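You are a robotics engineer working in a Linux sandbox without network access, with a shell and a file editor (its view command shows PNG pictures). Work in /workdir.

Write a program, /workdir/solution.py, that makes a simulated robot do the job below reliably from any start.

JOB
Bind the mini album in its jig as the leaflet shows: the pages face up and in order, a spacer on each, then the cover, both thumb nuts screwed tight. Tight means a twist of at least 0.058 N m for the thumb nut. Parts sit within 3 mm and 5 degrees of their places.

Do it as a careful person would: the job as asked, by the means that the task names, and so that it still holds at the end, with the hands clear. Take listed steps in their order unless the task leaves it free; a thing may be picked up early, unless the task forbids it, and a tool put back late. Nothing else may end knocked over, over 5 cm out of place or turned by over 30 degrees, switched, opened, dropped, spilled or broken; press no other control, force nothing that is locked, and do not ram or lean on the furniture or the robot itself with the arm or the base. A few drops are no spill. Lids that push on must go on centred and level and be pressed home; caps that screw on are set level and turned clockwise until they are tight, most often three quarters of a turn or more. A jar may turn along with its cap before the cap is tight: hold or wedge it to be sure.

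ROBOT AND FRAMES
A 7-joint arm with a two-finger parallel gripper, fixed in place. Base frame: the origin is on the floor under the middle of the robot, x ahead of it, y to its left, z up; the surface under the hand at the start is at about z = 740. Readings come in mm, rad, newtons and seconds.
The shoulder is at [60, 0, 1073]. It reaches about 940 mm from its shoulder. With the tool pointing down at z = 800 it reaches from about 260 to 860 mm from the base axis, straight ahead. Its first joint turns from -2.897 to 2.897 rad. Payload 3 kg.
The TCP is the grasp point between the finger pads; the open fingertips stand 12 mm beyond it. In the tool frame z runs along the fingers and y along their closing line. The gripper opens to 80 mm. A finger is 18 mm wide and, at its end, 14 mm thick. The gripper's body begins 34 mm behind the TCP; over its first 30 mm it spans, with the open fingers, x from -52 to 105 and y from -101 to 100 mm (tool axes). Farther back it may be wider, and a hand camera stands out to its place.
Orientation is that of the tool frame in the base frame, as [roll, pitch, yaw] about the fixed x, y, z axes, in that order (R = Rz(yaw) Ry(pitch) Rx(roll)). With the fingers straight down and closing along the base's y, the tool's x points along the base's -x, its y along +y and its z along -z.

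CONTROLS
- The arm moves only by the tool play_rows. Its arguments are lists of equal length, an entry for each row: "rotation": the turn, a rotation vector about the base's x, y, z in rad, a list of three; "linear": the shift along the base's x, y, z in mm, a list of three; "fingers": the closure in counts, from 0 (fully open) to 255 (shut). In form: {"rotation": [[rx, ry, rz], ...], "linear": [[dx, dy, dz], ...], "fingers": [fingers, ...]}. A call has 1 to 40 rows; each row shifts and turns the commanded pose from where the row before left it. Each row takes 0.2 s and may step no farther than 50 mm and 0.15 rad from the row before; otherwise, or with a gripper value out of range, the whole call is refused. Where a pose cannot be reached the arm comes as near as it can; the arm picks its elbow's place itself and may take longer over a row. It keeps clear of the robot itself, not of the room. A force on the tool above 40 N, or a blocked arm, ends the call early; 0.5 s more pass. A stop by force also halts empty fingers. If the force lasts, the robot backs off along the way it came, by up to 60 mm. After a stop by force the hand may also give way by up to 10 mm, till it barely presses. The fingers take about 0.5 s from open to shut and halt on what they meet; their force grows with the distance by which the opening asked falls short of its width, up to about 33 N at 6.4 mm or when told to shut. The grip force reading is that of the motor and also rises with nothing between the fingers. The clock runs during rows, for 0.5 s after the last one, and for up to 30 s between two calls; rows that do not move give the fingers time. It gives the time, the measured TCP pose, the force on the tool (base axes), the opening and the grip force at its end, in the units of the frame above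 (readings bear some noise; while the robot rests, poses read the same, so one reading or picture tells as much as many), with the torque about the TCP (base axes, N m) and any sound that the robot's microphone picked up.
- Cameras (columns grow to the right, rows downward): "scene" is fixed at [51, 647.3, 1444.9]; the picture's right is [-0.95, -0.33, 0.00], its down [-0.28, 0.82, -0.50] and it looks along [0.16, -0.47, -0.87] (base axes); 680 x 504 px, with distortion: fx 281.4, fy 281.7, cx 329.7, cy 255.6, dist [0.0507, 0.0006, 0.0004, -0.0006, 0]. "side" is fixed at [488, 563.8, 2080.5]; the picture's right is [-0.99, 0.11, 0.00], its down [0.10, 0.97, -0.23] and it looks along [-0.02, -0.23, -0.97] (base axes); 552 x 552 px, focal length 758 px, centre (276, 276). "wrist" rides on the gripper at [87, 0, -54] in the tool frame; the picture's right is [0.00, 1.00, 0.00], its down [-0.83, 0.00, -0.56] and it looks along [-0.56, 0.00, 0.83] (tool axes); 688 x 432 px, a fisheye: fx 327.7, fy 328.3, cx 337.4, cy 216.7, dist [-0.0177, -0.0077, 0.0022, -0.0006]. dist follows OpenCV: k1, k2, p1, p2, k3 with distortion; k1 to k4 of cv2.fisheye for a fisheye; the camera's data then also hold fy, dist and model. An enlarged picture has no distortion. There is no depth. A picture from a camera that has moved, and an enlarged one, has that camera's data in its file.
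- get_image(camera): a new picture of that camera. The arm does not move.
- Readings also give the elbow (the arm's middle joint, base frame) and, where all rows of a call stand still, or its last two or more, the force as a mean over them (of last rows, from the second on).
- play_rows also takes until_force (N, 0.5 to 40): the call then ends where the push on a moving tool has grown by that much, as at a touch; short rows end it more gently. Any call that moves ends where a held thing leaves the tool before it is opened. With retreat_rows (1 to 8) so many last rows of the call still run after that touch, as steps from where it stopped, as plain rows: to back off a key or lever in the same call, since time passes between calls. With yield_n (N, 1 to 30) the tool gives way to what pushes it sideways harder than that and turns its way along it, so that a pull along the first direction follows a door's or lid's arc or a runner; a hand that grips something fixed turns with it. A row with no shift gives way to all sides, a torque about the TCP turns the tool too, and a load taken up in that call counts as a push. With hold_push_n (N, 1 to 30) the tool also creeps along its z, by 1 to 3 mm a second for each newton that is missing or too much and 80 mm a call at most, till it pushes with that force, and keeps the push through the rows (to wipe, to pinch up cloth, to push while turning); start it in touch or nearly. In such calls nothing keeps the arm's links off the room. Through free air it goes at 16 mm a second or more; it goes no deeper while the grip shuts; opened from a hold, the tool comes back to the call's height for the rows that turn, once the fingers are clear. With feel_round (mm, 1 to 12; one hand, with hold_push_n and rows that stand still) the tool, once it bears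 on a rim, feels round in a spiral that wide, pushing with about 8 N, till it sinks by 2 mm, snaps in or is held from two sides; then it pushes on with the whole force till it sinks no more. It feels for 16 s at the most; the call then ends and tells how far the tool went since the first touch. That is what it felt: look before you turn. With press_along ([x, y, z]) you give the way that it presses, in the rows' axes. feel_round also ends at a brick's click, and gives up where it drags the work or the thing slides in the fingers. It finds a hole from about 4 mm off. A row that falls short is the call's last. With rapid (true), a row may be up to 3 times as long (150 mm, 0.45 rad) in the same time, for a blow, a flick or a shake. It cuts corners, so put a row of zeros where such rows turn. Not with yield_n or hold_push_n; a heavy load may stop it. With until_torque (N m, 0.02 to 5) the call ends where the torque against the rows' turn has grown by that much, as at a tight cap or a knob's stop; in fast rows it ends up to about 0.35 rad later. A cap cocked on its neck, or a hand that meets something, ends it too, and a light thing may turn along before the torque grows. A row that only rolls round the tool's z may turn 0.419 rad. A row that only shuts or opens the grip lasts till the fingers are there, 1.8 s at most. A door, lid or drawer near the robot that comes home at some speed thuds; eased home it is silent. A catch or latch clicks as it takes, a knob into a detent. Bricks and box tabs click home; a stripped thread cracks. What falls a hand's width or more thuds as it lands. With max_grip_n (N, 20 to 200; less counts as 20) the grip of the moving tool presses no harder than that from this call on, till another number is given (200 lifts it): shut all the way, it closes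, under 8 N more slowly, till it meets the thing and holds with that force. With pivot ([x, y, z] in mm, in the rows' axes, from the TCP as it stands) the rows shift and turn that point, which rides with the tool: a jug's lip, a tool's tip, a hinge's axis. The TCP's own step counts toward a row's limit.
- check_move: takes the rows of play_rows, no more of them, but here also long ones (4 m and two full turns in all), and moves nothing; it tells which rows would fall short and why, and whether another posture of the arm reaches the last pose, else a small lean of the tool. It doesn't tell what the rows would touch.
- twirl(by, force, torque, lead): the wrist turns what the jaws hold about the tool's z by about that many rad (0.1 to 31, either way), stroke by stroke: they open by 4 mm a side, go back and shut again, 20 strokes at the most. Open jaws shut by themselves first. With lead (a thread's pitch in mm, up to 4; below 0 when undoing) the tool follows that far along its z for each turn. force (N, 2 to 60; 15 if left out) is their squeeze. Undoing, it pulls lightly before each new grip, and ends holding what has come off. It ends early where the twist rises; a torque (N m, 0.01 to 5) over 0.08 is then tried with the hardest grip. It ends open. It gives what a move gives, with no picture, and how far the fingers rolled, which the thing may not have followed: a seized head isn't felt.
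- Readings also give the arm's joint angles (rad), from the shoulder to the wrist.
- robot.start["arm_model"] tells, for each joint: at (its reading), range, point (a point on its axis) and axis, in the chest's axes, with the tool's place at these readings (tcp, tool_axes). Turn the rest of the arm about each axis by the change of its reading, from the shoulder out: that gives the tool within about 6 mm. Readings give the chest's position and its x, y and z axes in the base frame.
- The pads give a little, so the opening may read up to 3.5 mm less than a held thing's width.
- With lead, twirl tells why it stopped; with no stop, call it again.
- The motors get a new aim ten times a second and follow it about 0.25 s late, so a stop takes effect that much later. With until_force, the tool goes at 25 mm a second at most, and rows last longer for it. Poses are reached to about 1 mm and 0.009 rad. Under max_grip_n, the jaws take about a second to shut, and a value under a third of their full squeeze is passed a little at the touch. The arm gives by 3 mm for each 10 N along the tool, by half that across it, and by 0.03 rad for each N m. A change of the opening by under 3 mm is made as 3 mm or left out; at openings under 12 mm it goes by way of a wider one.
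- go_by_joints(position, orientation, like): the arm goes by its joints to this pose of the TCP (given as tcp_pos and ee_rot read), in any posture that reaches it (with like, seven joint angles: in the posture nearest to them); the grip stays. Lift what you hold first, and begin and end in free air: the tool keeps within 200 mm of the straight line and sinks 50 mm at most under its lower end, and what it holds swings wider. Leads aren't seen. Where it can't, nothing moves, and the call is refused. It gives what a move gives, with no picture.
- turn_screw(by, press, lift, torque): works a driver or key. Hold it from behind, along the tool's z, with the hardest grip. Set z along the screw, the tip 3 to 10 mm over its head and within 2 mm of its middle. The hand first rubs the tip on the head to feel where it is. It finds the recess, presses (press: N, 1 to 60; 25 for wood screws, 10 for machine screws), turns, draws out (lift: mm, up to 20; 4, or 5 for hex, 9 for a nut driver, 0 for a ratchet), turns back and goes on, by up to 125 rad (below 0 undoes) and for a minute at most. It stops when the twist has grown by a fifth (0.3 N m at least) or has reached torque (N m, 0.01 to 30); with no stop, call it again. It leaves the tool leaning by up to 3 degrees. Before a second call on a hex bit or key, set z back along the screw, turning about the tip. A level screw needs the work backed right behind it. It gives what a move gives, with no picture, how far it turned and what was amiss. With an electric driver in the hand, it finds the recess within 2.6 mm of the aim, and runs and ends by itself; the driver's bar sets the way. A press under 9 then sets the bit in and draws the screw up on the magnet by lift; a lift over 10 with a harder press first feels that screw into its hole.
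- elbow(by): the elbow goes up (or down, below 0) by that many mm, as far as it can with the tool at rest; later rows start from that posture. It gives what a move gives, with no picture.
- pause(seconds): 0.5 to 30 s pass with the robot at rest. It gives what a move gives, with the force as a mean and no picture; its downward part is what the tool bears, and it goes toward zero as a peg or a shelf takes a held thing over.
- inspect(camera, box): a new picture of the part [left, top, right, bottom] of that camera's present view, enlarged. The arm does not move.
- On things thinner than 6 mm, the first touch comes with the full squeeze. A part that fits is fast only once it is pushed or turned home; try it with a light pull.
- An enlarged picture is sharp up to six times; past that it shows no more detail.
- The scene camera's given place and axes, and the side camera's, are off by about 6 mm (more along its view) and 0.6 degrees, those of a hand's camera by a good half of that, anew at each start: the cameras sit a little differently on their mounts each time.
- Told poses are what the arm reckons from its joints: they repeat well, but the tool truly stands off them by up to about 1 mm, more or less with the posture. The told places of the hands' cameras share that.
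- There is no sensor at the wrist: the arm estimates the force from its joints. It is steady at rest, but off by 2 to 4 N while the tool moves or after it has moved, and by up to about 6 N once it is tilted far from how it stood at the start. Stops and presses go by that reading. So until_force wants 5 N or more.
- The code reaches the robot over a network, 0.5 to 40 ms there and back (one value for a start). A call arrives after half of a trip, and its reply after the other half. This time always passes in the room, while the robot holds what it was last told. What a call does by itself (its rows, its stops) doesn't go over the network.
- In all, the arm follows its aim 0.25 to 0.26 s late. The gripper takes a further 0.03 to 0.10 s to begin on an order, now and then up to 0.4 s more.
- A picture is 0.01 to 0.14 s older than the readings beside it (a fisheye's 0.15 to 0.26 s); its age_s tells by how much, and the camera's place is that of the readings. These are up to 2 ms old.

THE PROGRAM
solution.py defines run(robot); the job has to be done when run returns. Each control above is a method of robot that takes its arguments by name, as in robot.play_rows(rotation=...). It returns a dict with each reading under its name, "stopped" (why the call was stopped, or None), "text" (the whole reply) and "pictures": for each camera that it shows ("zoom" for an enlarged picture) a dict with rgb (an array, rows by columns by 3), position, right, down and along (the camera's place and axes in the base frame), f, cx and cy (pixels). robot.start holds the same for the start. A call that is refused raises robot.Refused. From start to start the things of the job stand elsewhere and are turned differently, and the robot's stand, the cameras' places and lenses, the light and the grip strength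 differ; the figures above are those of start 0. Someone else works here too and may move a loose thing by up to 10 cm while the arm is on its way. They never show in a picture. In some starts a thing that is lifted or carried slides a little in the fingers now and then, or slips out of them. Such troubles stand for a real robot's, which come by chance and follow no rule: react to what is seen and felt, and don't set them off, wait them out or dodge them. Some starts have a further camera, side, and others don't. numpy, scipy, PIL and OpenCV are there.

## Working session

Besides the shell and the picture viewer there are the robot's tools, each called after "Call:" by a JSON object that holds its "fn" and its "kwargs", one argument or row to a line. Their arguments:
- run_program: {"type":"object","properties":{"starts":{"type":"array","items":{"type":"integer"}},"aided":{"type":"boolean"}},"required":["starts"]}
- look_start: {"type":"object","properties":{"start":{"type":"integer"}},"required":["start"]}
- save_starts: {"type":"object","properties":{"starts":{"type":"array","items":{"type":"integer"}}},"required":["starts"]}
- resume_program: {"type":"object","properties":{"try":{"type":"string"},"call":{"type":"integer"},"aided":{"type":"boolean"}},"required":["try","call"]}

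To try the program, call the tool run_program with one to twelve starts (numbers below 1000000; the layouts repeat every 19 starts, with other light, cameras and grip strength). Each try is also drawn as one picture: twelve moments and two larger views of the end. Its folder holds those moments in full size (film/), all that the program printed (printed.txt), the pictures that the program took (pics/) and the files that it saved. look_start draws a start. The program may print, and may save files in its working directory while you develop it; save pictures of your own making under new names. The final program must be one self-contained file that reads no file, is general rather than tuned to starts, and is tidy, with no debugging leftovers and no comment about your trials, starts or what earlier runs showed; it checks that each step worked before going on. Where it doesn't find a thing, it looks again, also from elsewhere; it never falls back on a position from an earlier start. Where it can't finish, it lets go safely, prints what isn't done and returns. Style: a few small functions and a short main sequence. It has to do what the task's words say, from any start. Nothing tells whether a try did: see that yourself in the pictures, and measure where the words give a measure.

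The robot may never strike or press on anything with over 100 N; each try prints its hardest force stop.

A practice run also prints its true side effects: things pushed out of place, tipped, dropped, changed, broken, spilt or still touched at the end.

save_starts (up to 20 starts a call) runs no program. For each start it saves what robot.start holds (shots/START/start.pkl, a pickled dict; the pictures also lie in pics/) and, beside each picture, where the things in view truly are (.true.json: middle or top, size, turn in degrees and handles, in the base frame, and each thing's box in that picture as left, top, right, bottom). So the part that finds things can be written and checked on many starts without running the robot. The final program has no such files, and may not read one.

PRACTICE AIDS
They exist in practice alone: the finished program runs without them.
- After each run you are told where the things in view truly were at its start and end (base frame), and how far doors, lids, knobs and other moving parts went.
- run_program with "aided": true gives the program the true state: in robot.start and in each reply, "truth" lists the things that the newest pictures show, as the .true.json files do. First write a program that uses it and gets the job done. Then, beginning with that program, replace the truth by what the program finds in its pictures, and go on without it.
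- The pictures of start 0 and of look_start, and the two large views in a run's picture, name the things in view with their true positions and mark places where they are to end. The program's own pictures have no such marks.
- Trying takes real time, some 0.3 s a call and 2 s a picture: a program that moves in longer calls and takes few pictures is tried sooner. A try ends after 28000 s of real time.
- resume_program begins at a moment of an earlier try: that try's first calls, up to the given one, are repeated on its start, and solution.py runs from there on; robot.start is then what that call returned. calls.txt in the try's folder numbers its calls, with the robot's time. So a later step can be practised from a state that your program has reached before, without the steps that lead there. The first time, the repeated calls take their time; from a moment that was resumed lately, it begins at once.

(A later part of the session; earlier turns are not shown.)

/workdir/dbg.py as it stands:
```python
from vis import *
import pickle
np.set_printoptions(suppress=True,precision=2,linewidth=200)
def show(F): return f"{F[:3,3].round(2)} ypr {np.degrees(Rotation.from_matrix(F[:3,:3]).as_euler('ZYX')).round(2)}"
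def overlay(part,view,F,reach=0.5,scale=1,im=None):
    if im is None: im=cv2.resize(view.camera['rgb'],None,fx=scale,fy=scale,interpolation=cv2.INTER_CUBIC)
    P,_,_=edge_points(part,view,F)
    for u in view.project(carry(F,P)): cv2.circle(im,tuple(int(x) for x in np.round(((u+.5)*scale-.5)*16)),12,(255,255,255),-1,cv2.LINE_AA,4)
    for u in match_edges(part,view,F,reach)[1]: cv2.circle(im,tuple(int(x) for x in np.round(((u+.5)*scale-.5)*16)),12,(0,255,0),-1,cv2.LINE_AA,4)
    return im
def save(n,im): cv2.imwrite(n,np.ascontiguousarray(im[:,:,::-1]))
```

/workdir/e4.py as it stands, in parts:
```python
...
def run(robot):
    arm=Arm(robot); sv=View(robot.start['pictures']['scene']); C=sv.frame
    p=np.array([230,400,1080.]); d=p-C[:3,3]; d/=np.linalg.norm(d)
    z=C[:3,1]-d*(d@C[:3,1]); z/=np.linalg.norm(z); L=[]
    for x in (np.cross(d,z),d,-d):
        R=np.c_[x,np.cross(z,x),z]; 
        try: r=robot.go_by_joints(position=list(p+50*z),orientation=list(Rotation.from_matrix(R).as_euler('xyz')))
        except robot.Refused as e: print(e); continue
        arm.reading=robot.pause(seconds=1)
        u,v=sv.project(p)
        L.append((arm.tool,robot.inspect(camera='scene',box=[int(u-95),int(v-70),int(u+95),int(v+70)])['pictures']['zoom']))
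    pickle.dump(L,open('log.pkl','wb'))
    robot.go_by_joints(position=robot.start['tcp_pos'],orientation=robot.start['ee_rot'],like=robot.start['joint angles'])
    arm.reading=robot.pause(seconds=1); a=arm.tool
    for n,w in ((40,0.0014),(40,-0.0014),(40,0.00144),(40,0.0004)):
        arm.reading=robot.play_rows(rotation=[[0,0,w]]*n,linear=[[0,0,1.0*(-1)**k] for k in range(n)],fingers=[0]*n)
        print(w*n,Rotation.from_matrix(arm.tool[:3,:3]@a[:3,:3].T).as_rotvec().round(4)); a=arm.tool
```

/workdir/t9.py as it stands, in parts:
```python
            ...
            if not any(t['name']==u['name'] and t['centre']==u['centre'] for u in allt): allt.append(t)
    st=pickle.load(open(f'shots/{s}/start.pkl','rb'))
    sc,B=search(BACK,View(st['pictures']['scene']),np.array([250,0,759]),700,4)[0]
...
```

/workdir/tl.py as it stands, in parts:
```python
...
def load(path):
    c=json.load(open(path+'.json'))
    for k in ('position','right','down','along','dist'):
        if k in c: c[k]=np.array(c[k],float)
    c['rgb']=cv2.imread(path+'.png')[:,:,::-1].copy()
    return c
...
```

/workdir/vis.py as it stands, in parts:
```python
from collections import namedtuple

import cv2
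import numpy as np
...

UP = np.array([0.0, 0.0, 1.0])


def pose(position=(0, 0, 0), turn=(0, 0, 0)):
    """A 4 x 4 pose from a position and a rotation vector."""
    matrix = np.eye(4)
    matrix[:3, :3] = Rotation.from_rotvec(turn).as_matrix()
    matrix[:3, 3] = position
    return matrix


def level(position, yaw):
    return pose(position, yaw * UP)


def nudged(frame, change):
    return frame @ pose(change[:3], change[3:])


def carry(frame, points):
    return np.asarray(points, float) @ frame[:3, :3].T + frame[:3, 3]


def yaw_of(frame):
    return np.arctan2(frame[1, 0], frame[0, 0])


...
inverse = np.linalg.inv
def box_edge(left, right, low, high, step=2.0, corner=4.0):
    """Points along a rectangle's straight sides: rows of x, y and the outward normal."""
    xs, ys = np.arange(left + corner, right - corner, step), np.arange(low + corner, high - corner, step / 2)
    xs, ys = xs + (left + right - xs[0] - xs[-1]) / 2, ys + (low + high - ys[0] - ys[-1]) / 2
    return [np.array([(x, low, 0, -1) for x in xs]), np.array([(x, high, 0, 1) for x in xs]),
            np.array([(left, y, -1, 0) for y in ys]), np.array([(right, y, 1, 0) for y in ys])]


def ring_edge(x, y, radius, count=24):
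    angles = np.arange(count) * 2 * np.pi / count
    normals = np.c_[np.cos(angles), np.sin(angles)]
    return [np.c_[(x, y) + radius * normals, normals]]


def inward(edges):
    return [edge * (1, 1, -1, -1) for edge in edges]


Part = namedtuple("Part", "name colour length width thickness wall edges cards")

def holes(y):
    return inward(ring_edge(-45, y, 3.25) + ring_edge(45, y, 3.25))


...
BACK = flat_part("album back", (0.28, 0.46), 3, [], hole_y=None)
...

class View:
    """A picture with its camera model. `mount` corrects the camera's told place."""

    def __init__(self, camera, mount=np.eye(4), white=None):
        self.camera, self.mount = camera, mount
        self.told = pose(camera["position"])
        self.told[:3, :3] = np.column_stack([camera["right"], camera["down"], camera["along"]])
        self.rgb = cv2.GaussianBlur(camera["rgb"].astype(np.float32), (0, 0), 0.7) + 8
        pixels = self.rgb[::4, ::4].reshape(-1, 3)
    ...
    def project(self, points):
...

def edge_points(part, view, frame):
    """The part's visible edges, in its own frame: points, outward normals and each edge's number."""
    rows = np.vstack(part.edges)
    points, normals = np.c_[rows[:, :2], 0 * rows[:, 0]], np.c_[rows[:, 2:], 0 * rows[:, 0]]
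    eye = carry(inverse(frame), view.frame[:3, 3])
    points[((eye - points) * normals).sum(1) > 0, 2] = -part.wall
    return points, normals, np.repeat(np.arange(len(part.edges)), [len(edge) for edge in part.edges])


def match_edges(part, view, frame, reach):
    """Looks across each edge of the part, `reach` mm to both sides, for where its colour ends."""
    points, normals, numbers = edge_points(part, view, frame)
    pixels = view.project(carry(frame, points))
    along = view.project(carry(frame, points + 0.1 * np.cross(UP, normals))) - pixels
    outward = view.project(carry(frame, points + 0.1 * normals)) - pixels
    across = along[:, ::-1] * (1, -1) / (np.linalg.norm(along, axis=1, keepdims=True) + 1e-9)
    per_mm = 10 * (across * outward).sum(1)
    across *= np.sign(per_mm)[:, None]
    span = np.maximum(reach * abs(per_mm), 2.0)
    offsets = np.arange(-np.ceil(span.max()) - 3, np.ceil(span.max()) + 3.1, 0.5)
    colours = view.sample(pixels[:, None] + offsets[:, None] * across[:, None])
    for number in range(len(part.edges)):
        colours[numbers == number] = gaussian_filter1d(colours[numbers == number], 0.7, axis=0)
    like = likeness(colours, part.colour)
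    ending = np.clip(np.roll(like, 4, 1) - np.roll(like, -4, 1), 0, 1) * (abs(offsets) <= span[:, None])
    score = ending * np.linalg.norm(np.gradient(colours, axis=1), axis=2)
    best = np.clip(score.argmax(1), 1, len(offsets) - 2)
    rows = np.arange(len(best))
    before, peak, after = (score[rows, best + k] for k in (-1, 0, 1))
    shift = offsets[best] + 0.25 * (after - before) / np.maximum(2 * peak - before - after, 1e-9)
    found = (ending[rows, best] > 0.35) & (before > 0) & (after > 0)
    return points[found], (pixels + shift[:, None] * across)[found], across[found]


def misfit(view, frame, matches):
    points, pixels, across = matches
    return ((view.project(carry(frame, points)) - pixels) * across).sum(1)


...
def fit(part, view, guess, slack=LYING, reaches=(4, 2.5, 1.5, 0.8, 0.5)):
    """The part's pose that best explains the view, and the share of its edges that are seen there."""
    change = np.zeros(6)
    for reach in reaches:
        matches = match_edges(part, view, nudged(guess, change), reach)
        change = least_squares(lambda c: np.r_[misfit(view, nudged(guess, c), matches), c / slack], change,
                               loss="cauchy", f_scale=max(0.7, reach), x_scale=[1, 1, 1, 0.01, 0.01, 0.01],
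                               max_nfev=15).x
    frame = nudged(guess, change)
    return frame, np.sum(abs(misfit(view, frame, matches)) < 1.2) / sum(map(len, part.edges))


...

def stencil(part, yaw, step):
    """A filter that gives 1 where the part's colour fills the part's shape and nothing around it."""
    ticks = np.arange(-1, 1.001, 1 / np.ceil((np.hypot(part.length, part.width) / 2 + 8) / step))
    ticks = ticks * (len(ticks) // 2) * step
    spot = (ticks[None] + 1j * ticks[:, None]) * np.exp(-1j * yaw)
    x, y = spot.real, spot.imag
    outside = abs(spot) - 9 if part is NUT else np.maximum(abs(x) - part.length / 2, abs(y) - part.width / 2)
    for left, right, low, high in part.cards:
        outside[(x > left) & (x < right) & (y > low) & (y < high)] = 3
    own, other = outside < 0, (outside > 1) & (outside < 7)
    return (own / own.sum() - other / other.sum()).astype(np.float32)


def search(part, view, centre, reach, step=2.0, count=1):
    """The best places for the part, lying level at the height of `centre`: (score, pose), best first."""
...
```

View /workdir/v/a.png

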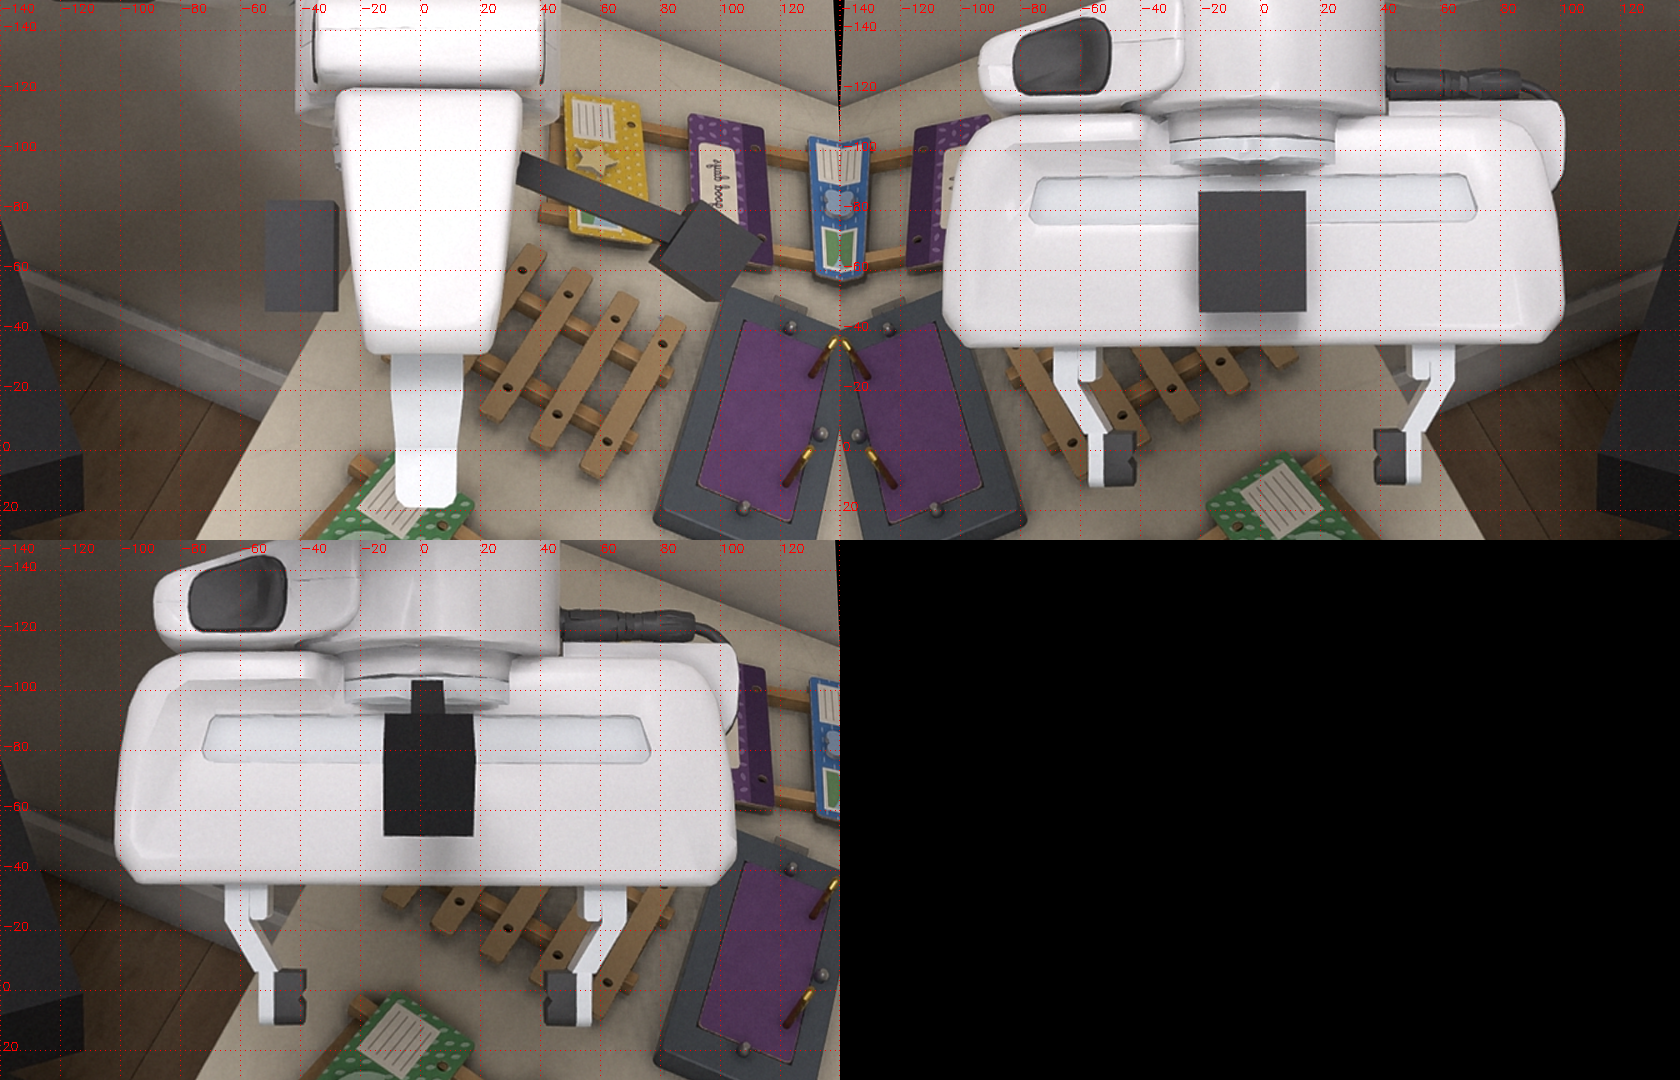

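```bash
cd /workdir && cat > t11.py <<'E'
from dbg import *
import json,glob
ims=[]
for s in (7,12,10,17,14,18):
    st=pickle.load(open(f'shots/{s}/start.pkl','rb'))
    sc,B=search(BACK,View(st['pictures']['scene']),np.array([250,0,759]),700,4)[0]
    if B[:3,1]@B[:3,3]<0: B=B@pose(turn=np.pi*UP)
    B=level(B[:3,3],np.round(yaw_of(B)/(np.pi/4))*np.pi/4)
    cam=st['pictures'].get('side',st['pictures']['scene']); v=View(cam)
    a,b=np.meshgrid(np.linspace(-420,480,600),np.linspace(400,-350,500))
    im=cv2.remap(cam['rgb'],v.project(carry(B,np.dstack([a,b,0*a-19]))).astype(np.float32),None,cv2.INTER_CUBIC)
    for g in range(-400,401,100):
        x=int((g+420)/1.5); im[::5,x]=(255,0,0); cv2.putText(im,str(g),(x,12),0,0.4,(255,0,0))
        y=int((400-g)/1.5)
        if y<500: im[y,::5]=(255,0,0); cv2.putText(im,str(g),(2,y),0,0.4,(255,0,0))
    cv2.putText(im,str(s),(20,480),0,1,(0,0,255),2)
    ims.append(im)
save('v/a.png',np.vstack([np.hstack(ims[:3]),np.hstack(ims[3:])]))
E
python t11.py
```

```text
(no output)
```

View /workdir/v/a.png

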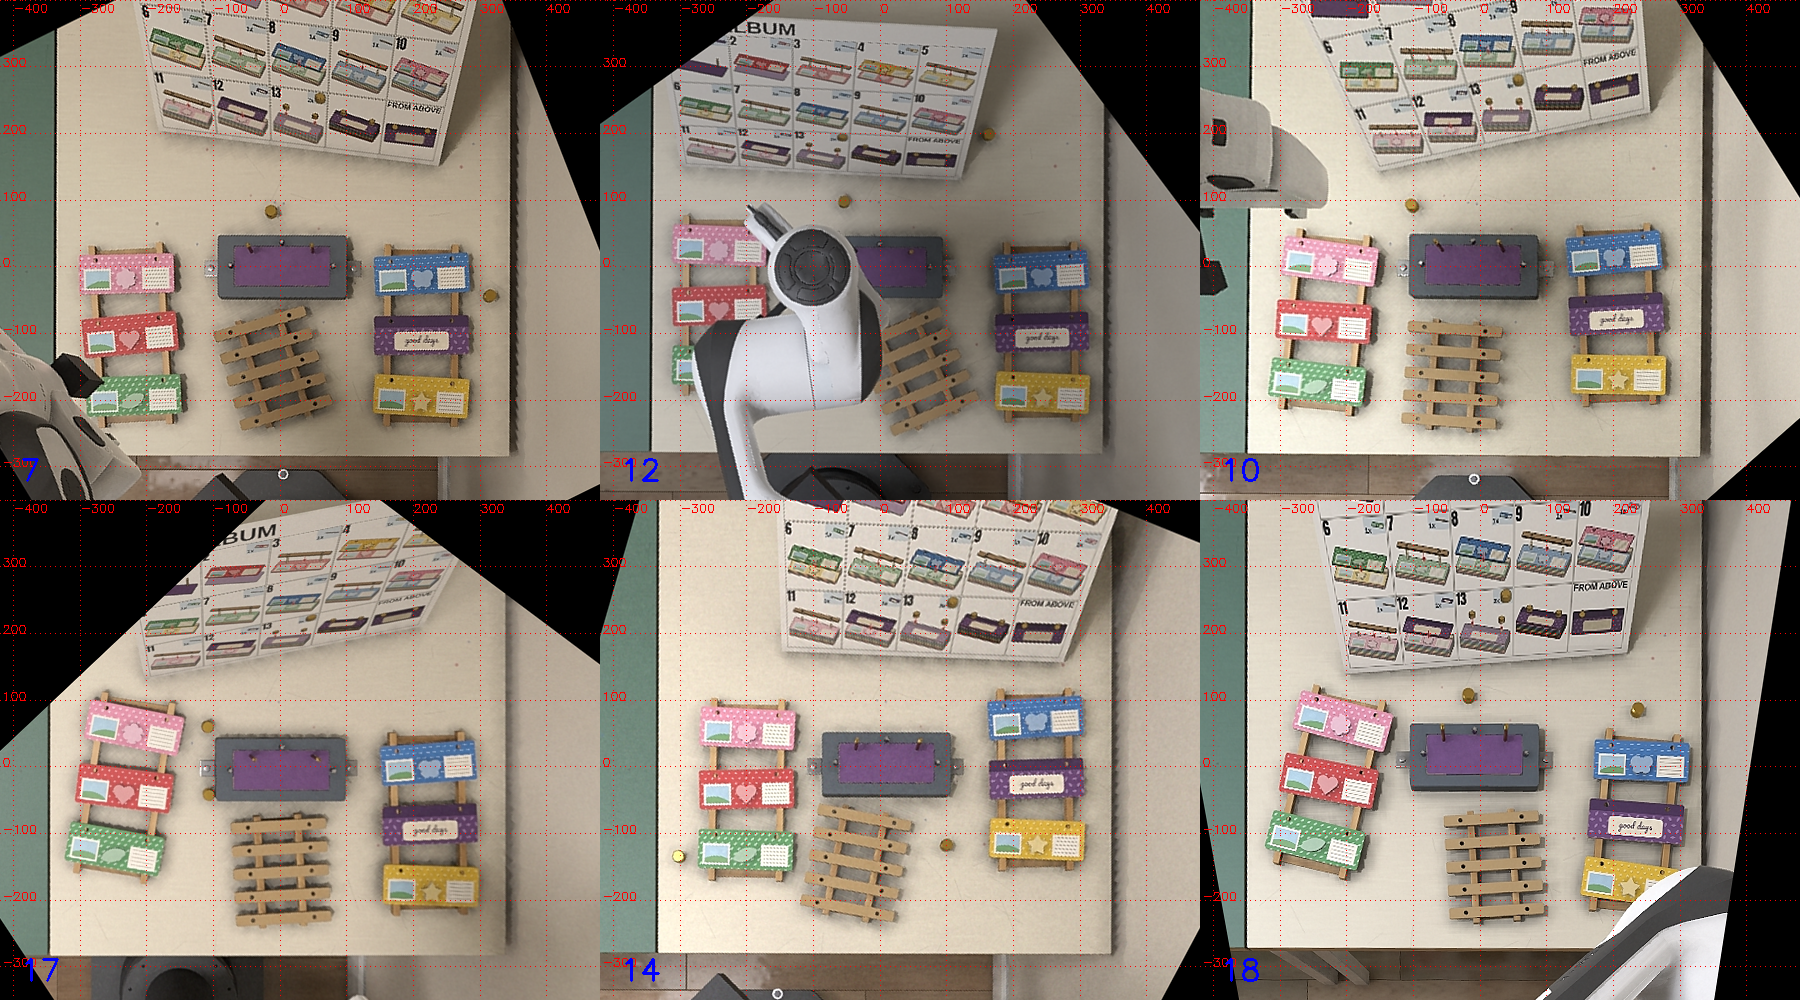

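```bash
cd /workdir && cp vis.py vis_old.py && python - <<'E'
s=open('vis.py').read()
a=s.index('Part = namedtuple'); b=s.index('class View:')
s=s[:a]+'''def flat_outline(edges, wall, eye):
    """Rows of x, y, z and the outward normal. Where a wall faces the eye, its colour ends at its foot."""
    return [np.insert(edge, 2, -wall * (((eye[:2] - edge[:, :2]) * edge[:, 2:]).sum(1) > 0), 1) for edge in edges]


def posts_outline(eye):
    """The flanks and chamfered ends of the posts' threads, in the album back's frame."""
    steps, outline = np.linspace(-3, 3, 49), []
    for x in (-POST_X, POST_X):
        angles = np.arctan2(POST_Y - eye[1], x - eye[0]) + np.clip(steps, -1, 1) * np.pi / 2
        normals = np.c_[np.cos(angles), np.sin(angles)]
        points = np.c_[(x, POST_Y) + 2.5 * normals, POST_TOP - 1 - 3 * np.maximum(abs(steps) - 1, 0)]
        hidden = (((eye - points) * np.insert(normals, 2, 1, 1)).sum(1) < 0) & (abs(steps) < 1)
        outline.append(np.c_[points + hidden[:, None] * np.insert(-normals, 2, 1, 1), normals])
    return outline


Part = namedtuple("Part", "name colour length width thickness outline cards")


def board(name, colour, thickness, cards=(), width=58, wall=0):
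    """A flat part. Its frame lies in the middle of its top face, with y toward the holes."""
    edges = box_edge(-70, 70, -width / 2, width / 2)
    for card in cards:
        edges += inward(box_edge(*card))
    if cards:
        edges += inward(ring_edge(-POST_X, POST_Y, 3.4) + ring_edge(POST_X, POST_Y, 3.4))
    return Part(name, colour, 140, width, thickness, partial(flat_outline, edges, wall), cards)


CARDS = [(-63, -23, -23.2, 8), (23, 63.2, -23.2, 8)]
BRASS = (0.19, -0.70)
HEART = board("heart page", (0.71, 0.07), 2, CARDS)
STAR = board("star page", (0.14, -0.76), 2, CARDS)
LEAF = board("leaf page", (-0.36, -0.25), 2, CARDS)
BUTTERFLY = board("butterfly page", (-0.40, 0.39), 2, CARDS)
FLOWER = board("flower page", (0.30, 0.19), 2, CARDS)
COVER = board("album cover", (0.27, 0.45), 3, [(-40, 40.5, -22.4, 5)])
BACK = board("album back", (0.28, 0.46), 3)
SPACER = board("spacer strip", (0.12, -0.21), 4, width=16, wall=4)
NUT = Part("thumb nut", BRASS, 18, 18, 10.5, partial(flat_outline, ring_edge(0, 0, 9, 48), 10.5), ())
POSTS = Part("posts", BRASS, 0, 0, 0, posts_outline, ())


'''+s[b:]
a=s.index('def edge_points'); b=s.index('    pixels = view.project(carry(frame, points))\n    along')
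s=s[:a]+'''def match_edges(part, view, frame, reach):
    """Looks across each edge of the part, `reach` mm to both sides, for where its colour ends."""
    edges = part.outline(carry(inverse(frame), view.frame[:3, 3]))
    points, normals = np.vstack(edges)[:, :3], np.insert(np.vstack(edges)[:, 3:], 2, 0, 1)
'''+s[b:]
s=s.replace('''    for number in range(len(part.edges)):
        colours[numbers == number] = gaussian_filter1d(colours[numbers == number], 0.7, axis=0)
''','''    for strip in np.split(colours, np.cumsum([len(edge) for edge in edges[:-1]])):
        strip[:] = gaussian_filter1d(strip, 0.7, axis=0)
''')
s=s.replace('sum(map(len, part.edges))','sum(map(len, part.outline(UP)))')
s=s.replace('from collections import namedtuple\n','from collections import namedtuple\nfrom functools import partial\n')
s=s.replace('UP = np.array([0.0, 0.0, 1.0])\n','''UP = np.array([0.0, 0.0, 1.0])
TABLE, REST_TOP, BACK_TOP = 740, 752, 759
POST_X, POST_Y, POST_TOP, THREAD_FOOT, PIN_TOP = 45, 21, 41, 32, 7
''')
open('vis.py','w').write(s)
d=open('dbg.py').read().replace("P,_,_=edge_points(part,view,F)","P=np.vstack(part.outline(carry(inverse(F),view.frame[:3,3])))[:,:3]")
open('dbg.py','w').write(d)
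E
cat > t12.py <<'E'
from dbg import *
def calibrate(views, back, idx=None):
    matches=[]
    for view in views:
        view.mount=np.eye(4)
        frame = fit(BACK, view, back, reaches=(10, 6, 4, 2, 1))[0]
        tips,q = fit(POSTS, view, frame, np.array([3,3,3,.01,.01,.02]), reaches=(3,2,1))
        matches.append([np.vstack(p) for p in zip(match_edges(BACK, view, frame, 0.5),match_edges(POSTS, view, tips, 0.5))])
    def errors(x):
        for view in views:
            view.mount = pose(x[:3], x[3:6])
        return np.concatenate([misfit(view, nudged(back, x[6:]), m) for view, m in zip(views, matches)]+[x[8:11]/np.array([0.05,0.0004,0.0004])])
    best = least_squares(errors, np.zeros(12), x_scale=[1, 1, 1, 0.01, 0.01, 0.01] * 2)
    return pose(best.x[:3], best.x[3:6]), nudged(back, best.x[6:])
ims=[]
for s in (0,3,9,11):
    B,L=pickle.load(open(f'runs/006_start{s}/log.pkl','rb'))
    white=View(L[0]['cam']).white
    V=[View(l['cam'],white=white) for l in L if l['tag']=='cal']
    M,B2=calibrate(V,B); print(show(M),show(B2))
    for v in V:
        F,q=fit(BACK,v,B2,np.array([30,30,.01,.0001,.0001,1]),reaches=(2,1,.5)); P,qp=fit(POSTS,v,B2,np.array([30,30,.01,.0001,.0001,1]),reaches=(2,1,.5))
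        print('   back',show(inverse(B2)@F),round(q,2),' posts',show(pose((0,-21,0))@inverse(B2)@P@pose((0,21,0))),round(qp,2))
    ims.append(overlay(POSTS,V[-1],P,scale=2)[200:1376,500:950])
save('v/a.png',np.hstack(ims))
E
python t12.py
```

```text
[-1.96 -0.65  1.82] ypr [-0.09 -0.51  0.36] [559.07 328.63 758.2 ] ypr [-45.1   -0.05  -0.2 ]
   back [ 0.01 -0.65  0.3 ] ypr [ 0.06 -0.   -0.  ] 0.98  posts [ 0.01 -0.73  0.  ] ypr [ 0.12 -0.    0.  ] 0.86
   back [-0.94  0.   -0.18] ypr [ 0.01 -0.   -0.  ] 0.69  posts [ 1.26 -0.24  0.  ] ypr [0.01 0.   0.  ] 0.92
   back [ 0.23 -0.28  0.  ] ypr [ 0.07 -0.    0.  ] 0.97  posts [ 0.37 -0.39  0.  ] ypr [ 0.15 -0.    0.  ] 1.0
   back [-0.    0.38  0.  ] ypr [ 0.06 -0.   -0.  ] 0.94  posts [-0.08  0.45  0.  ] ypr [-0.01 -0.    0.  ] 0.94
   back [-0.1  -0.2   0.41] ypr [ 0.09 -0.   -0.  ] 0.97  posts [-0.11 -0.19  0.  ] ypr [-0.04 -0.    0.  ] 0.91
   back [ 0.1  -0.09 -0.  ] ypr [0.05 0.   0.  ] 0.94  posts [-0.25 -0.11  0.  ] ypr [ 0.03 -0.    0.  ] 0.86
   back [ 0.17  0.04 -0.  ] ypr [0.03 0.   0.  ] 0.93  posts [-0.14  0.02  0.  ] ypr [-0.01 -0.    0.  ] 0.87
[-0.1   3.33 -1.66] ypr [ 0.28 -0.05  0.24] [213.42 527.79 759.08] ypr [-0.07  0.01 -0.1 ]
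   back [-0.13 -0.27  0.  ] ypr [ 0.02 -0.   -0.  ] 0.98  posts [-0.11 -0.37  0.  ] ypr [ 0.04 -0.    0.  ] 0.92
   back [-0.09  0.09 -0.  ] ypr [-0.01 -0.    0.  ] 0.94  posts [0.23 0.03 0.  ] ypr [-0.  0.  0.] 0.92
   back [-0.12 -0.03  0.  ] ypr [ 0.01 -0.    0.  ] 0.97  posts [-0.04 -0.06  0.  ] ypr [ 0.06 -0.    0.  ] 1.0
   back [-0.27  0.04  0.  ] ypr [-0.01 -0.   -0.  ] 0.94  posts [-0.25  0.11  0.  ] ypr [-0.07 -0.    0.  ] 0.97
   back [-0.23 -0.18  0.  ] ypr [ 0.03 -0.    0.  ] 0.97  posts [-0.25 -0.26  0.  ] ypr [-0.03 -0.    0.  ] 0.94
   back [ 0.77 -0.05  0.  ] ypr [0.01 0.   0.  ] 0.77  posts [-0.38 -0.13  0.  ] ypr [ 0.01 -0.    0.  ] 0.93
   back [0.13 0.   0.  ] ypr [-0.  0.  0.] 0.94  posts [-0.08  0.04  0.  ] ypr [-0.08  0.    0.  ] 0.85
[-0.78  0.94 -3.18] ypr [0.27 0.07 0.11] [ 257.66 -488.75  758.8 ] ypr [-135.02   -0.05   -0.08]
   back [-0.08 -0.19  0.  ] ypr [ 0.02 -0.    0.  ] 0.97  posts [ 0.02 -0.3   0.  ] ypr [-0.02 -0.    0.  ] 0.86
   back [-0.21  0.02 -0.31] ypr [ 0.02 -0.    0.  ] 0.9  posts [0.07 0.06 0.  ] ypr [0.01 0.   0.  ] 0.99
   back [-0.06 -0.1  -0.  ] ypr [-0. -0. -0.] 0.97  posts [ 0.04 -0.12  0.  ] ypr [-0.02 -0.    0.  ] 0.98
   back [-0.11  0.05  0.  ] ypr [ 0.01  0.   -0.  ] 0.97  posts [-0.08  0.08  0.  ] ypr [-0.02 -0.    0.  ] 1.0
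   back [-0.04 -0.16 -0.  ] ypr [ 0.02  0.   -0.  ] 0.95  posts [-0.08 -0.22  0.  ] ypr [-0.02 -0.    0.  ] 0.93
   back [ 0.07  0.06 -0.  ] ypr [ 0.06  0.   -0.  ] 0.91  posts [-0.23 -0.    0.  ] ypr [ 0.02 -0.    0.  ] 0.89
   back [0.15 0.03 0.  ] ypr [0.02 0.   0.  ] 0.94  posts [-0.23  0.01  0.  ] ypr [ 0.03 -0.    0.  ] 0.87
[-1.8   2.48 -2.97] ypr [-0.01  0.44  0.19] [ 527.75 -213.45  759.01] ypr [-90.09  -0.01  -0.09]
   back [-0.   -0.19  0.  ] ypr [ 0.06 -0.   -0.  ] 0.97  posts [ 0.08 -0.24  0.  ] ypr [ 0.02 -0.    0.  ] 0.72
   back [-0.07  0.01 -0.  ] ypr [-0.01 -0.   -0.  ] 0.88  posts [ 0.01 -0.03  0.  ] ypr [0.03 0.   0.  ] 0.93
   back [0.02 0.03 0.  ] ypr [0.01 0.   0.  ] 0.97  posts [0.11 0.02 0.  ] ypr [ 0.06 -0.    0.  ] 1.0
   back [-0.34  0.19  0.  ] ypr [-0.02  0.   -0.  ] 0.95  posts [-0.22  0.22  0.  ] ypr [-0.04 -0.    0.  ] 1.0
   back [-0.37 -0.11  0.  ] ypr [ 0.07 -0.    0.  ] 0.96  posts [-0.29 -0.17  0.  ] ypr [ 0. -0.  0.] 1.0
   back [0.97 0.01 0.  ] ypr [0.03 0.   0.  ] 0.83  posts [-0.59 -0.06  0.  ] ypr [ 0.01 -0.    0.  ] 0.9
   back [-0.08 -0.14  0.32] ypr [0.02 0.   0.  ] 0.94  posts [-0.2 -0.1  0. ] ypr [-0.03 -0.    0.  ] 0.88
```

View /workdir/v/a.png

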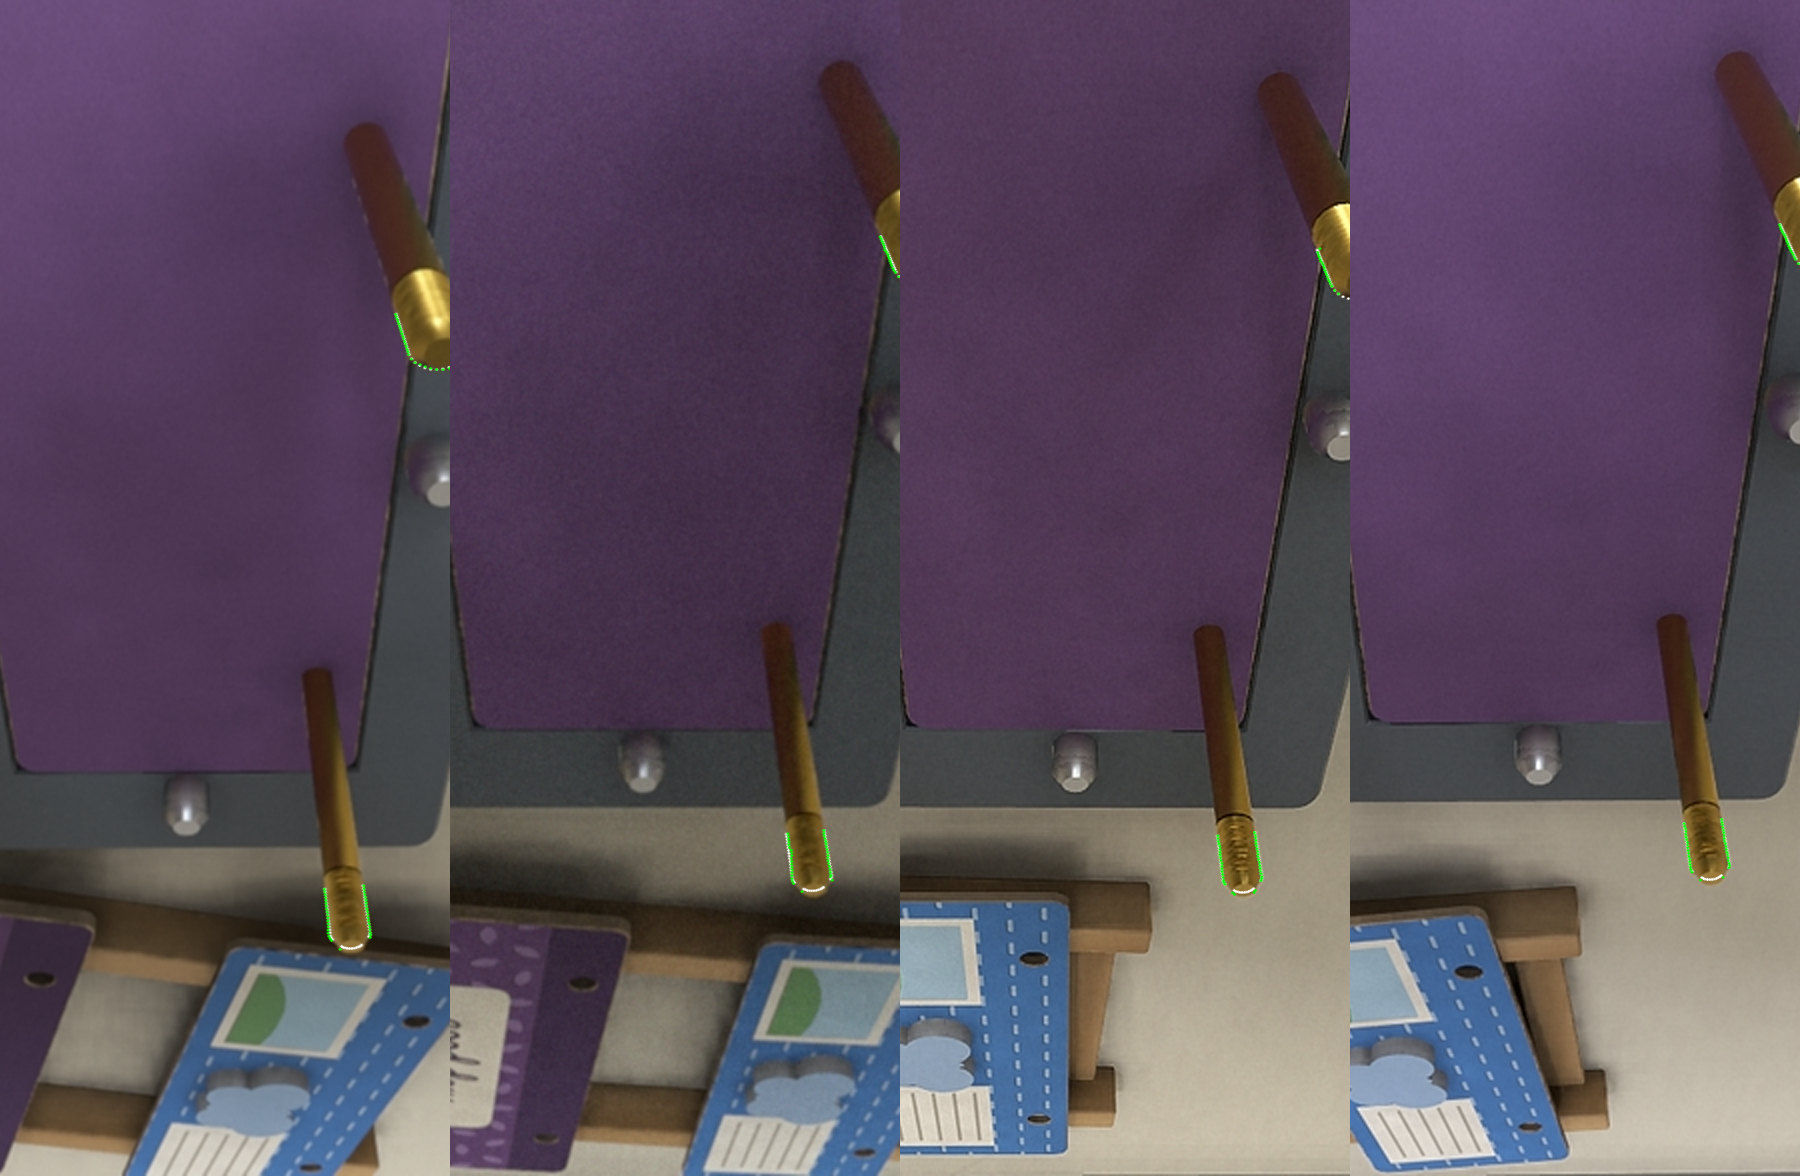

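```bash
cd /workdir && python - <<'E'
s=open('vis.py').read()
a=s.index('def misfit'); b=s.index('def stencil')
s=s[:a]+'''def misfit(view, frame, matches, limit=1e3):
    """How many pixels each matched edge lies off the model; errors beyond `limit` count little more."""
    points, pixels, across = matches
    return limit * np.arctan(((view.project(carry(frame, points)) - pixels) * across).sum(1) / limit)


LYING = np.array([3, 3, 3, 0.002, 0.002, 0.1])
LOOSE = np.array([3, 3, 3, 0.05, 0.05, 0.1])
SLIDING = np.array([1, 1, 0.001, 1e-5, 1e-5, 0.02])


def fit(part, view, guess, slack=LYING, reaches=(4, 2.5, 1.5, 0.8, 0.5)):
    """The part's pose that best explains the view, and the share of its edges that are seen there."""
    change = np.zeros(6)
    for reach in reaches:
        matches = match_edges(part, view, nudged(guess, change), reach)
        change = least_squares(lambda c: np.r_[misfit(view, nudged(guess, c), matches, 1.5 * reach), c / slack],
                               change, x_scale=[1, 1, 1, 0.01, 0.01, 0.01], max_nfev=15).x
    frame = nudged(guess, change)
    return frame, np.sum(abs(misfit(view, frame, matches)) < 1.2) / sum(map(len, part.outline(UP)))


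def match_album(view, guess):
    """The edges of the album back and of its posts."""
    back = fit(BACK, view, guess, reaches=(10, 6, 4, 2, 1))[0]
    posts = fit(POSTS, view, back, reaches=(3, 2, 1))[0]
    return [np.vstack(pair) for pair in zip(match_edges(BACK, view, back, 0.5), match_edges(POSTS, view, posts, 0.5))]


def calibrate(views, album):
    """The wrist camera's mounting error and the album back's pose, from several views of the back."""
    matches = [match_album(view, album) for view in views]

    def errors(x):
        for view in views:
            view.mount = pose(x[:3], x[3:6])
        misfits = [misfit(view, nudged(album, x[6:]), edges, 3) for view, edges in zip(views, matches)]
        return np.concatenate([*misfits, x[8:11] / (0.05, 0.0004, 0.0004)])

    best = least_squares(errors, np.zeros(12), x_scale=[1, 1, 1, 0.01, 0.01, 0.01] * 2).x
    return pose(best[:3], best[3:6]), nudged(album, best[6:])


'''+s[b:]
open('vis.py','w').write(s)
E
cat > t12.py <<'E'
from dbg import *
import vis
for s in (0,3,9,11):
    B,L=pickle.load(open(f'runs/006_start{s}/log.pkl','rb'))
    white=View(L[0]['cam']).white
    vis.POST_TOP=41.3
    V=[View(l['cam'],white=white) for l in L if l['tag']=='cal']
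    M,B2=calibrate(V,B); print(show(M),show(B2))
    for k,v in enumerate(V):
        F,q=fit(BACK,v,B2,np.array([3,3,3,.001,.001,.1]),reaches=(2,1,.5)); P,qp=fit(POSTS,v,F,np.array([3,3,3,.00001,.00001,.1]),reaches=(2,1,.5))
        print('   back',show(inverse(B2)@F),round(q,2),' posts',show(pose((0,-21,0))@inverse(F)@P@pose((0,21,0))),round(qp,2))
E
python t12.py
```

```text
[-1.97 -0.25  2.18] ypr [-0.07 -0.54  0.38] [559.32 328.36 758.2 ] ypr [-45.06  -0.01  -0.12]
   back [-0.22 -0.17  0.19] ypr [ 0.01 -0.01 -0.03] 0.98  posts [-0.04 -0.17 -0.25] ypr [0.11 0.   0.  ] 0.86
   back [-1.9 -0.  -1.5] ypr [-0.38 -0.05  0.  ] 0.77  posts [ 2.4  -0.13  1.53] ypr [0.27 0.   0.  ] 0.97
   back [ 0.03  0.03 -0.13] ypr [ 0.03 -0.01 -0.  ] 0.97  posts [ 0.   -0.13 -0.1 ] ypr [ 0.06 -0.    0.  ] 0.99
   back [0.   0.22 0.06] ypr [-0.02  0.   -0.01] 0.94  posts [-0.27  0.15  0.21] ypr [-0.1 -0.   0. ] 1.0
   back [-0.09 -0.22  0.1 ] ypr [ 0.04 -0.01 -0.01] 0.97  posts [-0.16 -0.13  0.13] ypr [ 0.07 -0.   -0.  ] 0.95
   back [ 0.23 -0.19 -0.21] ypr [-0.01  0.08 -0.  ] 0.87  posts [-0.94 -0.11  0.64] ypr [ 0.05  0.   -0.  ] 0.88
   back [ 0.29 -0.06 -0.17] ypr [-0.04  0.09 -0.  ] 0.92  posts [-1.17 -0.16  0.7 ] ypr [ 0.1 -0.   0. ] 0.96
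[-0.04  3.2  -1.47] ypr [ 0.29 -0.06  0.19] [213.35 527.79 758.97] ypr [-0.08 -0.01 -0.08]
   back [-0.09 -0.18  0.07] ypr [ 0.02  0.   -0.05] 0.98  posts [ 0.04 -0.12 -0.32] ypr [ 0.02 -0.    0.  ] 0.92
   back [-0.18  0.05 -0.04] ypr [-0.01 -0.06  0.01] 0.95  posts [ 0.9  -0.21  0.5 ] ypr [-0.11  0.    0.  ] 0.99
   back [-0.09  0.01 -0.04] ypr [ 0.01 -0.01  0.  ] 0.97  posts [ 0.1  -0.07 -0.24] ypr [ 0.05 -0.   -0.  ] 1.0
   back [-0.16  0.02  0.14] ypr [ 0.    0.01 -0.  ] 0.94  posts [-0.19  0.09  0.2 ] ypr [-0.08  0.   -0.  ] 1.0
   back [-0.12 -0.12  0.14] ypr [ 0.02 -0.01 -0.01] 0.96  posts [-0.05 -0.15 -0.05] ypr [ 0.03 -0.   -0.  ] 0.94
   back [ 0.98 -0.07 -0.58] ypr [0.04 0.1  0.01] 0.96  posts [-1.75 -0.21  1.23] ypr [ 0.09 -0.   -0.  ] 0.98
   back [0.27 0.03 0.14] ypr [-0.02  0.1   0.01] 0.94  posts [-1.   -0.23  0.69] ypr [0.12 0.   0.  ] 0.95
[-0.79  1.07 -3.21] ypr [0.27 0.07 0.15] [ 257.65 -488.75  758.75] ypr [-135.02   -0.03   -0.08]
   back [-0.07 -0.21  0.1 ] ypr [ 0.02 -0.   -0.  ] 0.97  posts [ 0.08 -0.15 -0.17] ypr [-0.04 -0.   -0.  ] 0.86
   back [-0.2   0.03 -0.24] ypr [ 0.02 -0.03  0.01] 0.91  posts [0.38 0.01 0.25] ypr [-0.03 -0.    0.  ] 0.99
   back [-0.07 -0.05 -0.08] ypr [ 0. -0. -0.] 0.97  posts [ 0.1  -0.07 -0.02] ypr [-0.01 -0.    0.  ] 0.98
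   back [-0.1   0.06  0.06] ypr [-0.01  0.01 -0.  ] 0.97  posts [-0.09  0.05  0.07] ypr [-0.04  0.   -0.  ] 1.0
   back [-0.03 -0.16  0.03] ypr [ 0.03 -0.   -0.01] 0.95  posts [-0.05 -0.11 -0.1 ] ypr [ 0.01 -0.   -0.  ] 0.94
   back [0.05 0.05 0.08] ypr [ 0.05  0.03 -0.  ] 0.9  posts [-0.81 -0.26  0.66] ypr [ 0.12  0.   -0.  ] 0.97
   back [0.16 0.02 0.11] ypr [0.02 0.03 0.01] 0.94  posts [-0.83 -0.18  0.41] ypr [ 0.12  0.   -0.  ] 0.95
[-1.76  2.18 -2.7 ] ypr [-0.02  0.44  0.08] [ 527.76 -213.37  758.9 ] ypr [-90.09  -0.03  -0.06]
   back [ 0.05 -0.07  0.06] ypr [ 0.05 -0.   -0.01] 0.97  posts [ 0.08 -0.16 -0.16] ypr [-0.04 -0.    0.  ] 0.74
   back [-0.14 -0.04 -0.11] ypr [-0.01  0.   -0.  ] 0.89  posts [ 0.72 -0.21  0.51] ypr [-0.09  0.    0.  ] 0.99
   back [0.08 0.04 0.12] ypr [ 0.02  0.   -0.  ] 0.97  posts [ 0.06 -0.12 -0.07] ypr [ 0.02 -0.    0.  ] 0.99
   back [-0.18  0.14 -0.01] ypr [0.01 0.01 0.  ] 0.95  posts [-0.1   0.05  0.05] ypr [-0.03  0.    0.  ] 1.0
   back [-0.2  -0.03  0.05] ypr [ 0.04  0.   -0.  ] 0.96  posts [-0.02 -0.13 -0.09] ypr [ 0.03 -0.   -0.  ] 1.0
   back [ 1.34 -0.18 -1.26] ypr [0.06 0.05 0.01] 0.72  posts [-2.21 -0.02  1.92] ypr [ 0.09 -0.   -0.  ] 0.96
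   back [ 0.1  -0.13  0.23] ypr [0.03 0.03 0.02] 0.94  posts [-0.84 -0.2   0.4 ] ypr [ 0.13  0.   -0.  ] 0.99
```

```bash
cd /workdir && python - <<'E'
s=open('vis.py').read()
s=s.replace('''    found = (ending[rows, best] > 0.35) & (before > 0) & (after > 0)
    return points[found], (pixels + shift[:, None] * across)[found], across[found]
''','''    pixels += shift[:, None] * across
    inside = ((pixels > 4) & (pixels < np.array(view.rgb.shape[1::-1]) - 5)).all(1)
    found = inside & (ending[rows, best] > 0.35) & (before > 0) & (after > 0)
    return points[found], pixels[found], across[found]
''')
open('vis.py','w').write(s)
E
cat > t8.py <<'E'
from dbg import *
import vis
rows=[]
for s in (3,9,11):
    B,L=pickle.load(open(f'runs/006_start{s}/log.pkl','rb'))
    white=View(L[0]['cam']).white
    V=[View(l['cam'],white=white) for l in L if l['tag']=='cal']
    ms=[match_edges(BACK,v,fit(BACK,v,B,reaches=(10,6,4,2,1))[0],.5) for v in V]
    def errors(x):
        for v in V: v.mount=pose(x[:3],x[3:6])
        return np.concatenate([misfit(v,nudged(B,x[6:]),m,2) for v,m in zip(V,ms)]+[x[9:11]/0.0002])
    x=least_squares(errors,np.zeros(12),x_scale=[1,1,1,.01,.01,.01]*2).x; B2=nudged(B,x[6:]); print(x[:3],x[3:6]*57.3,show(B2))
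    row=[]
    for v in (V[-1],V[2],V[1]):
      F=fit(BACK,v,B2,np.array([3,3,3,.0003,.0003,.1]),reaches=(1,.5))[0]; print('  ',show(inverse(B2)@F))
      for x in (-45,45):
        c=carry(F,[x,21,36]); 
        d=c-v.frame[:3,3]; d/=np.linalg.norm(d); r=np.cross(d,UP); r/=np.linalg.norm(r); u=np.cross(r,d)
        a,b=np.meshgrid(np.linspace(-5,5,300),np.linspace(7,-7,420))
        uv=v.project(c+a[...,None]*r+b[...,None]*u).astype(np.float32)
        im=cv2.remap(v.camera['rgb'],uv,None,cv2.INTER_CUBIC)
        for z,rad in ((41,1.5),(40,2.5),(32,2.5)):
            for t in np.linspace(0,6.28,30):
                p=carry(F,[x+rad*np.cos(t),21+rad*np.sin(t),z]); e=v.frame[:3,3]
                p=e+(p-e)*((c-e)@d)/((p-e)@d)
                cv2.circle(im,(int(150+30*(p-c)@r),int(210-30*(p-c)@u)),1,(0,255,255),-1)
        row.append(im)
    rows.append(np.hstack(row))
save('v/a.png',np.vstack(rows))
E
python t8.py
```

```text
[-0.04  2.34 -1.3 ] [-0.07 -0.06  0.3 ] [213.33 527.77 759.02] ypr [-0.08 -0.01  0.  ]
   [0.14 0.05 0.01] ypr [-0.02 -0.   -0.  ]
   [-0.05  0.03 -0.09] ypr [ 0. -0.  0.]
   [-0.09  0.06 -0.16] ypr [-0.02  0.    0.  ]
[-0.84  0.37 -3.04] [-0.05  0.08  0.28] [ 257.65 -488.69  758.69] ypr [-134.99   -0.02    0.  ]
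   [0.06 0.03 0.03] ypr [ 0.   -0.01  0.  ]
   [-0.01 -0.08 -0.07] ypr [-0.03 -0.    0.  ]
   [-0.15  0.07 -0.31] ypr [-0.  0.  0.]
[-1.66  1.48 -2.51] [-0.13  0.41 -0.01] [ 527.76 -213.34  758.91] ypr [-90.09  -0.02  -0.  ]
   [ 0.02 -0.09  0.1 ] ypr [ 0.   -0.01  0.  ]
   [0.12 0.03 0.06] ypr [0.01 0.   0.  ]
   [-0.05 -0.06 -0.17] ypr [-0.03  0.01 -0.  ]
```

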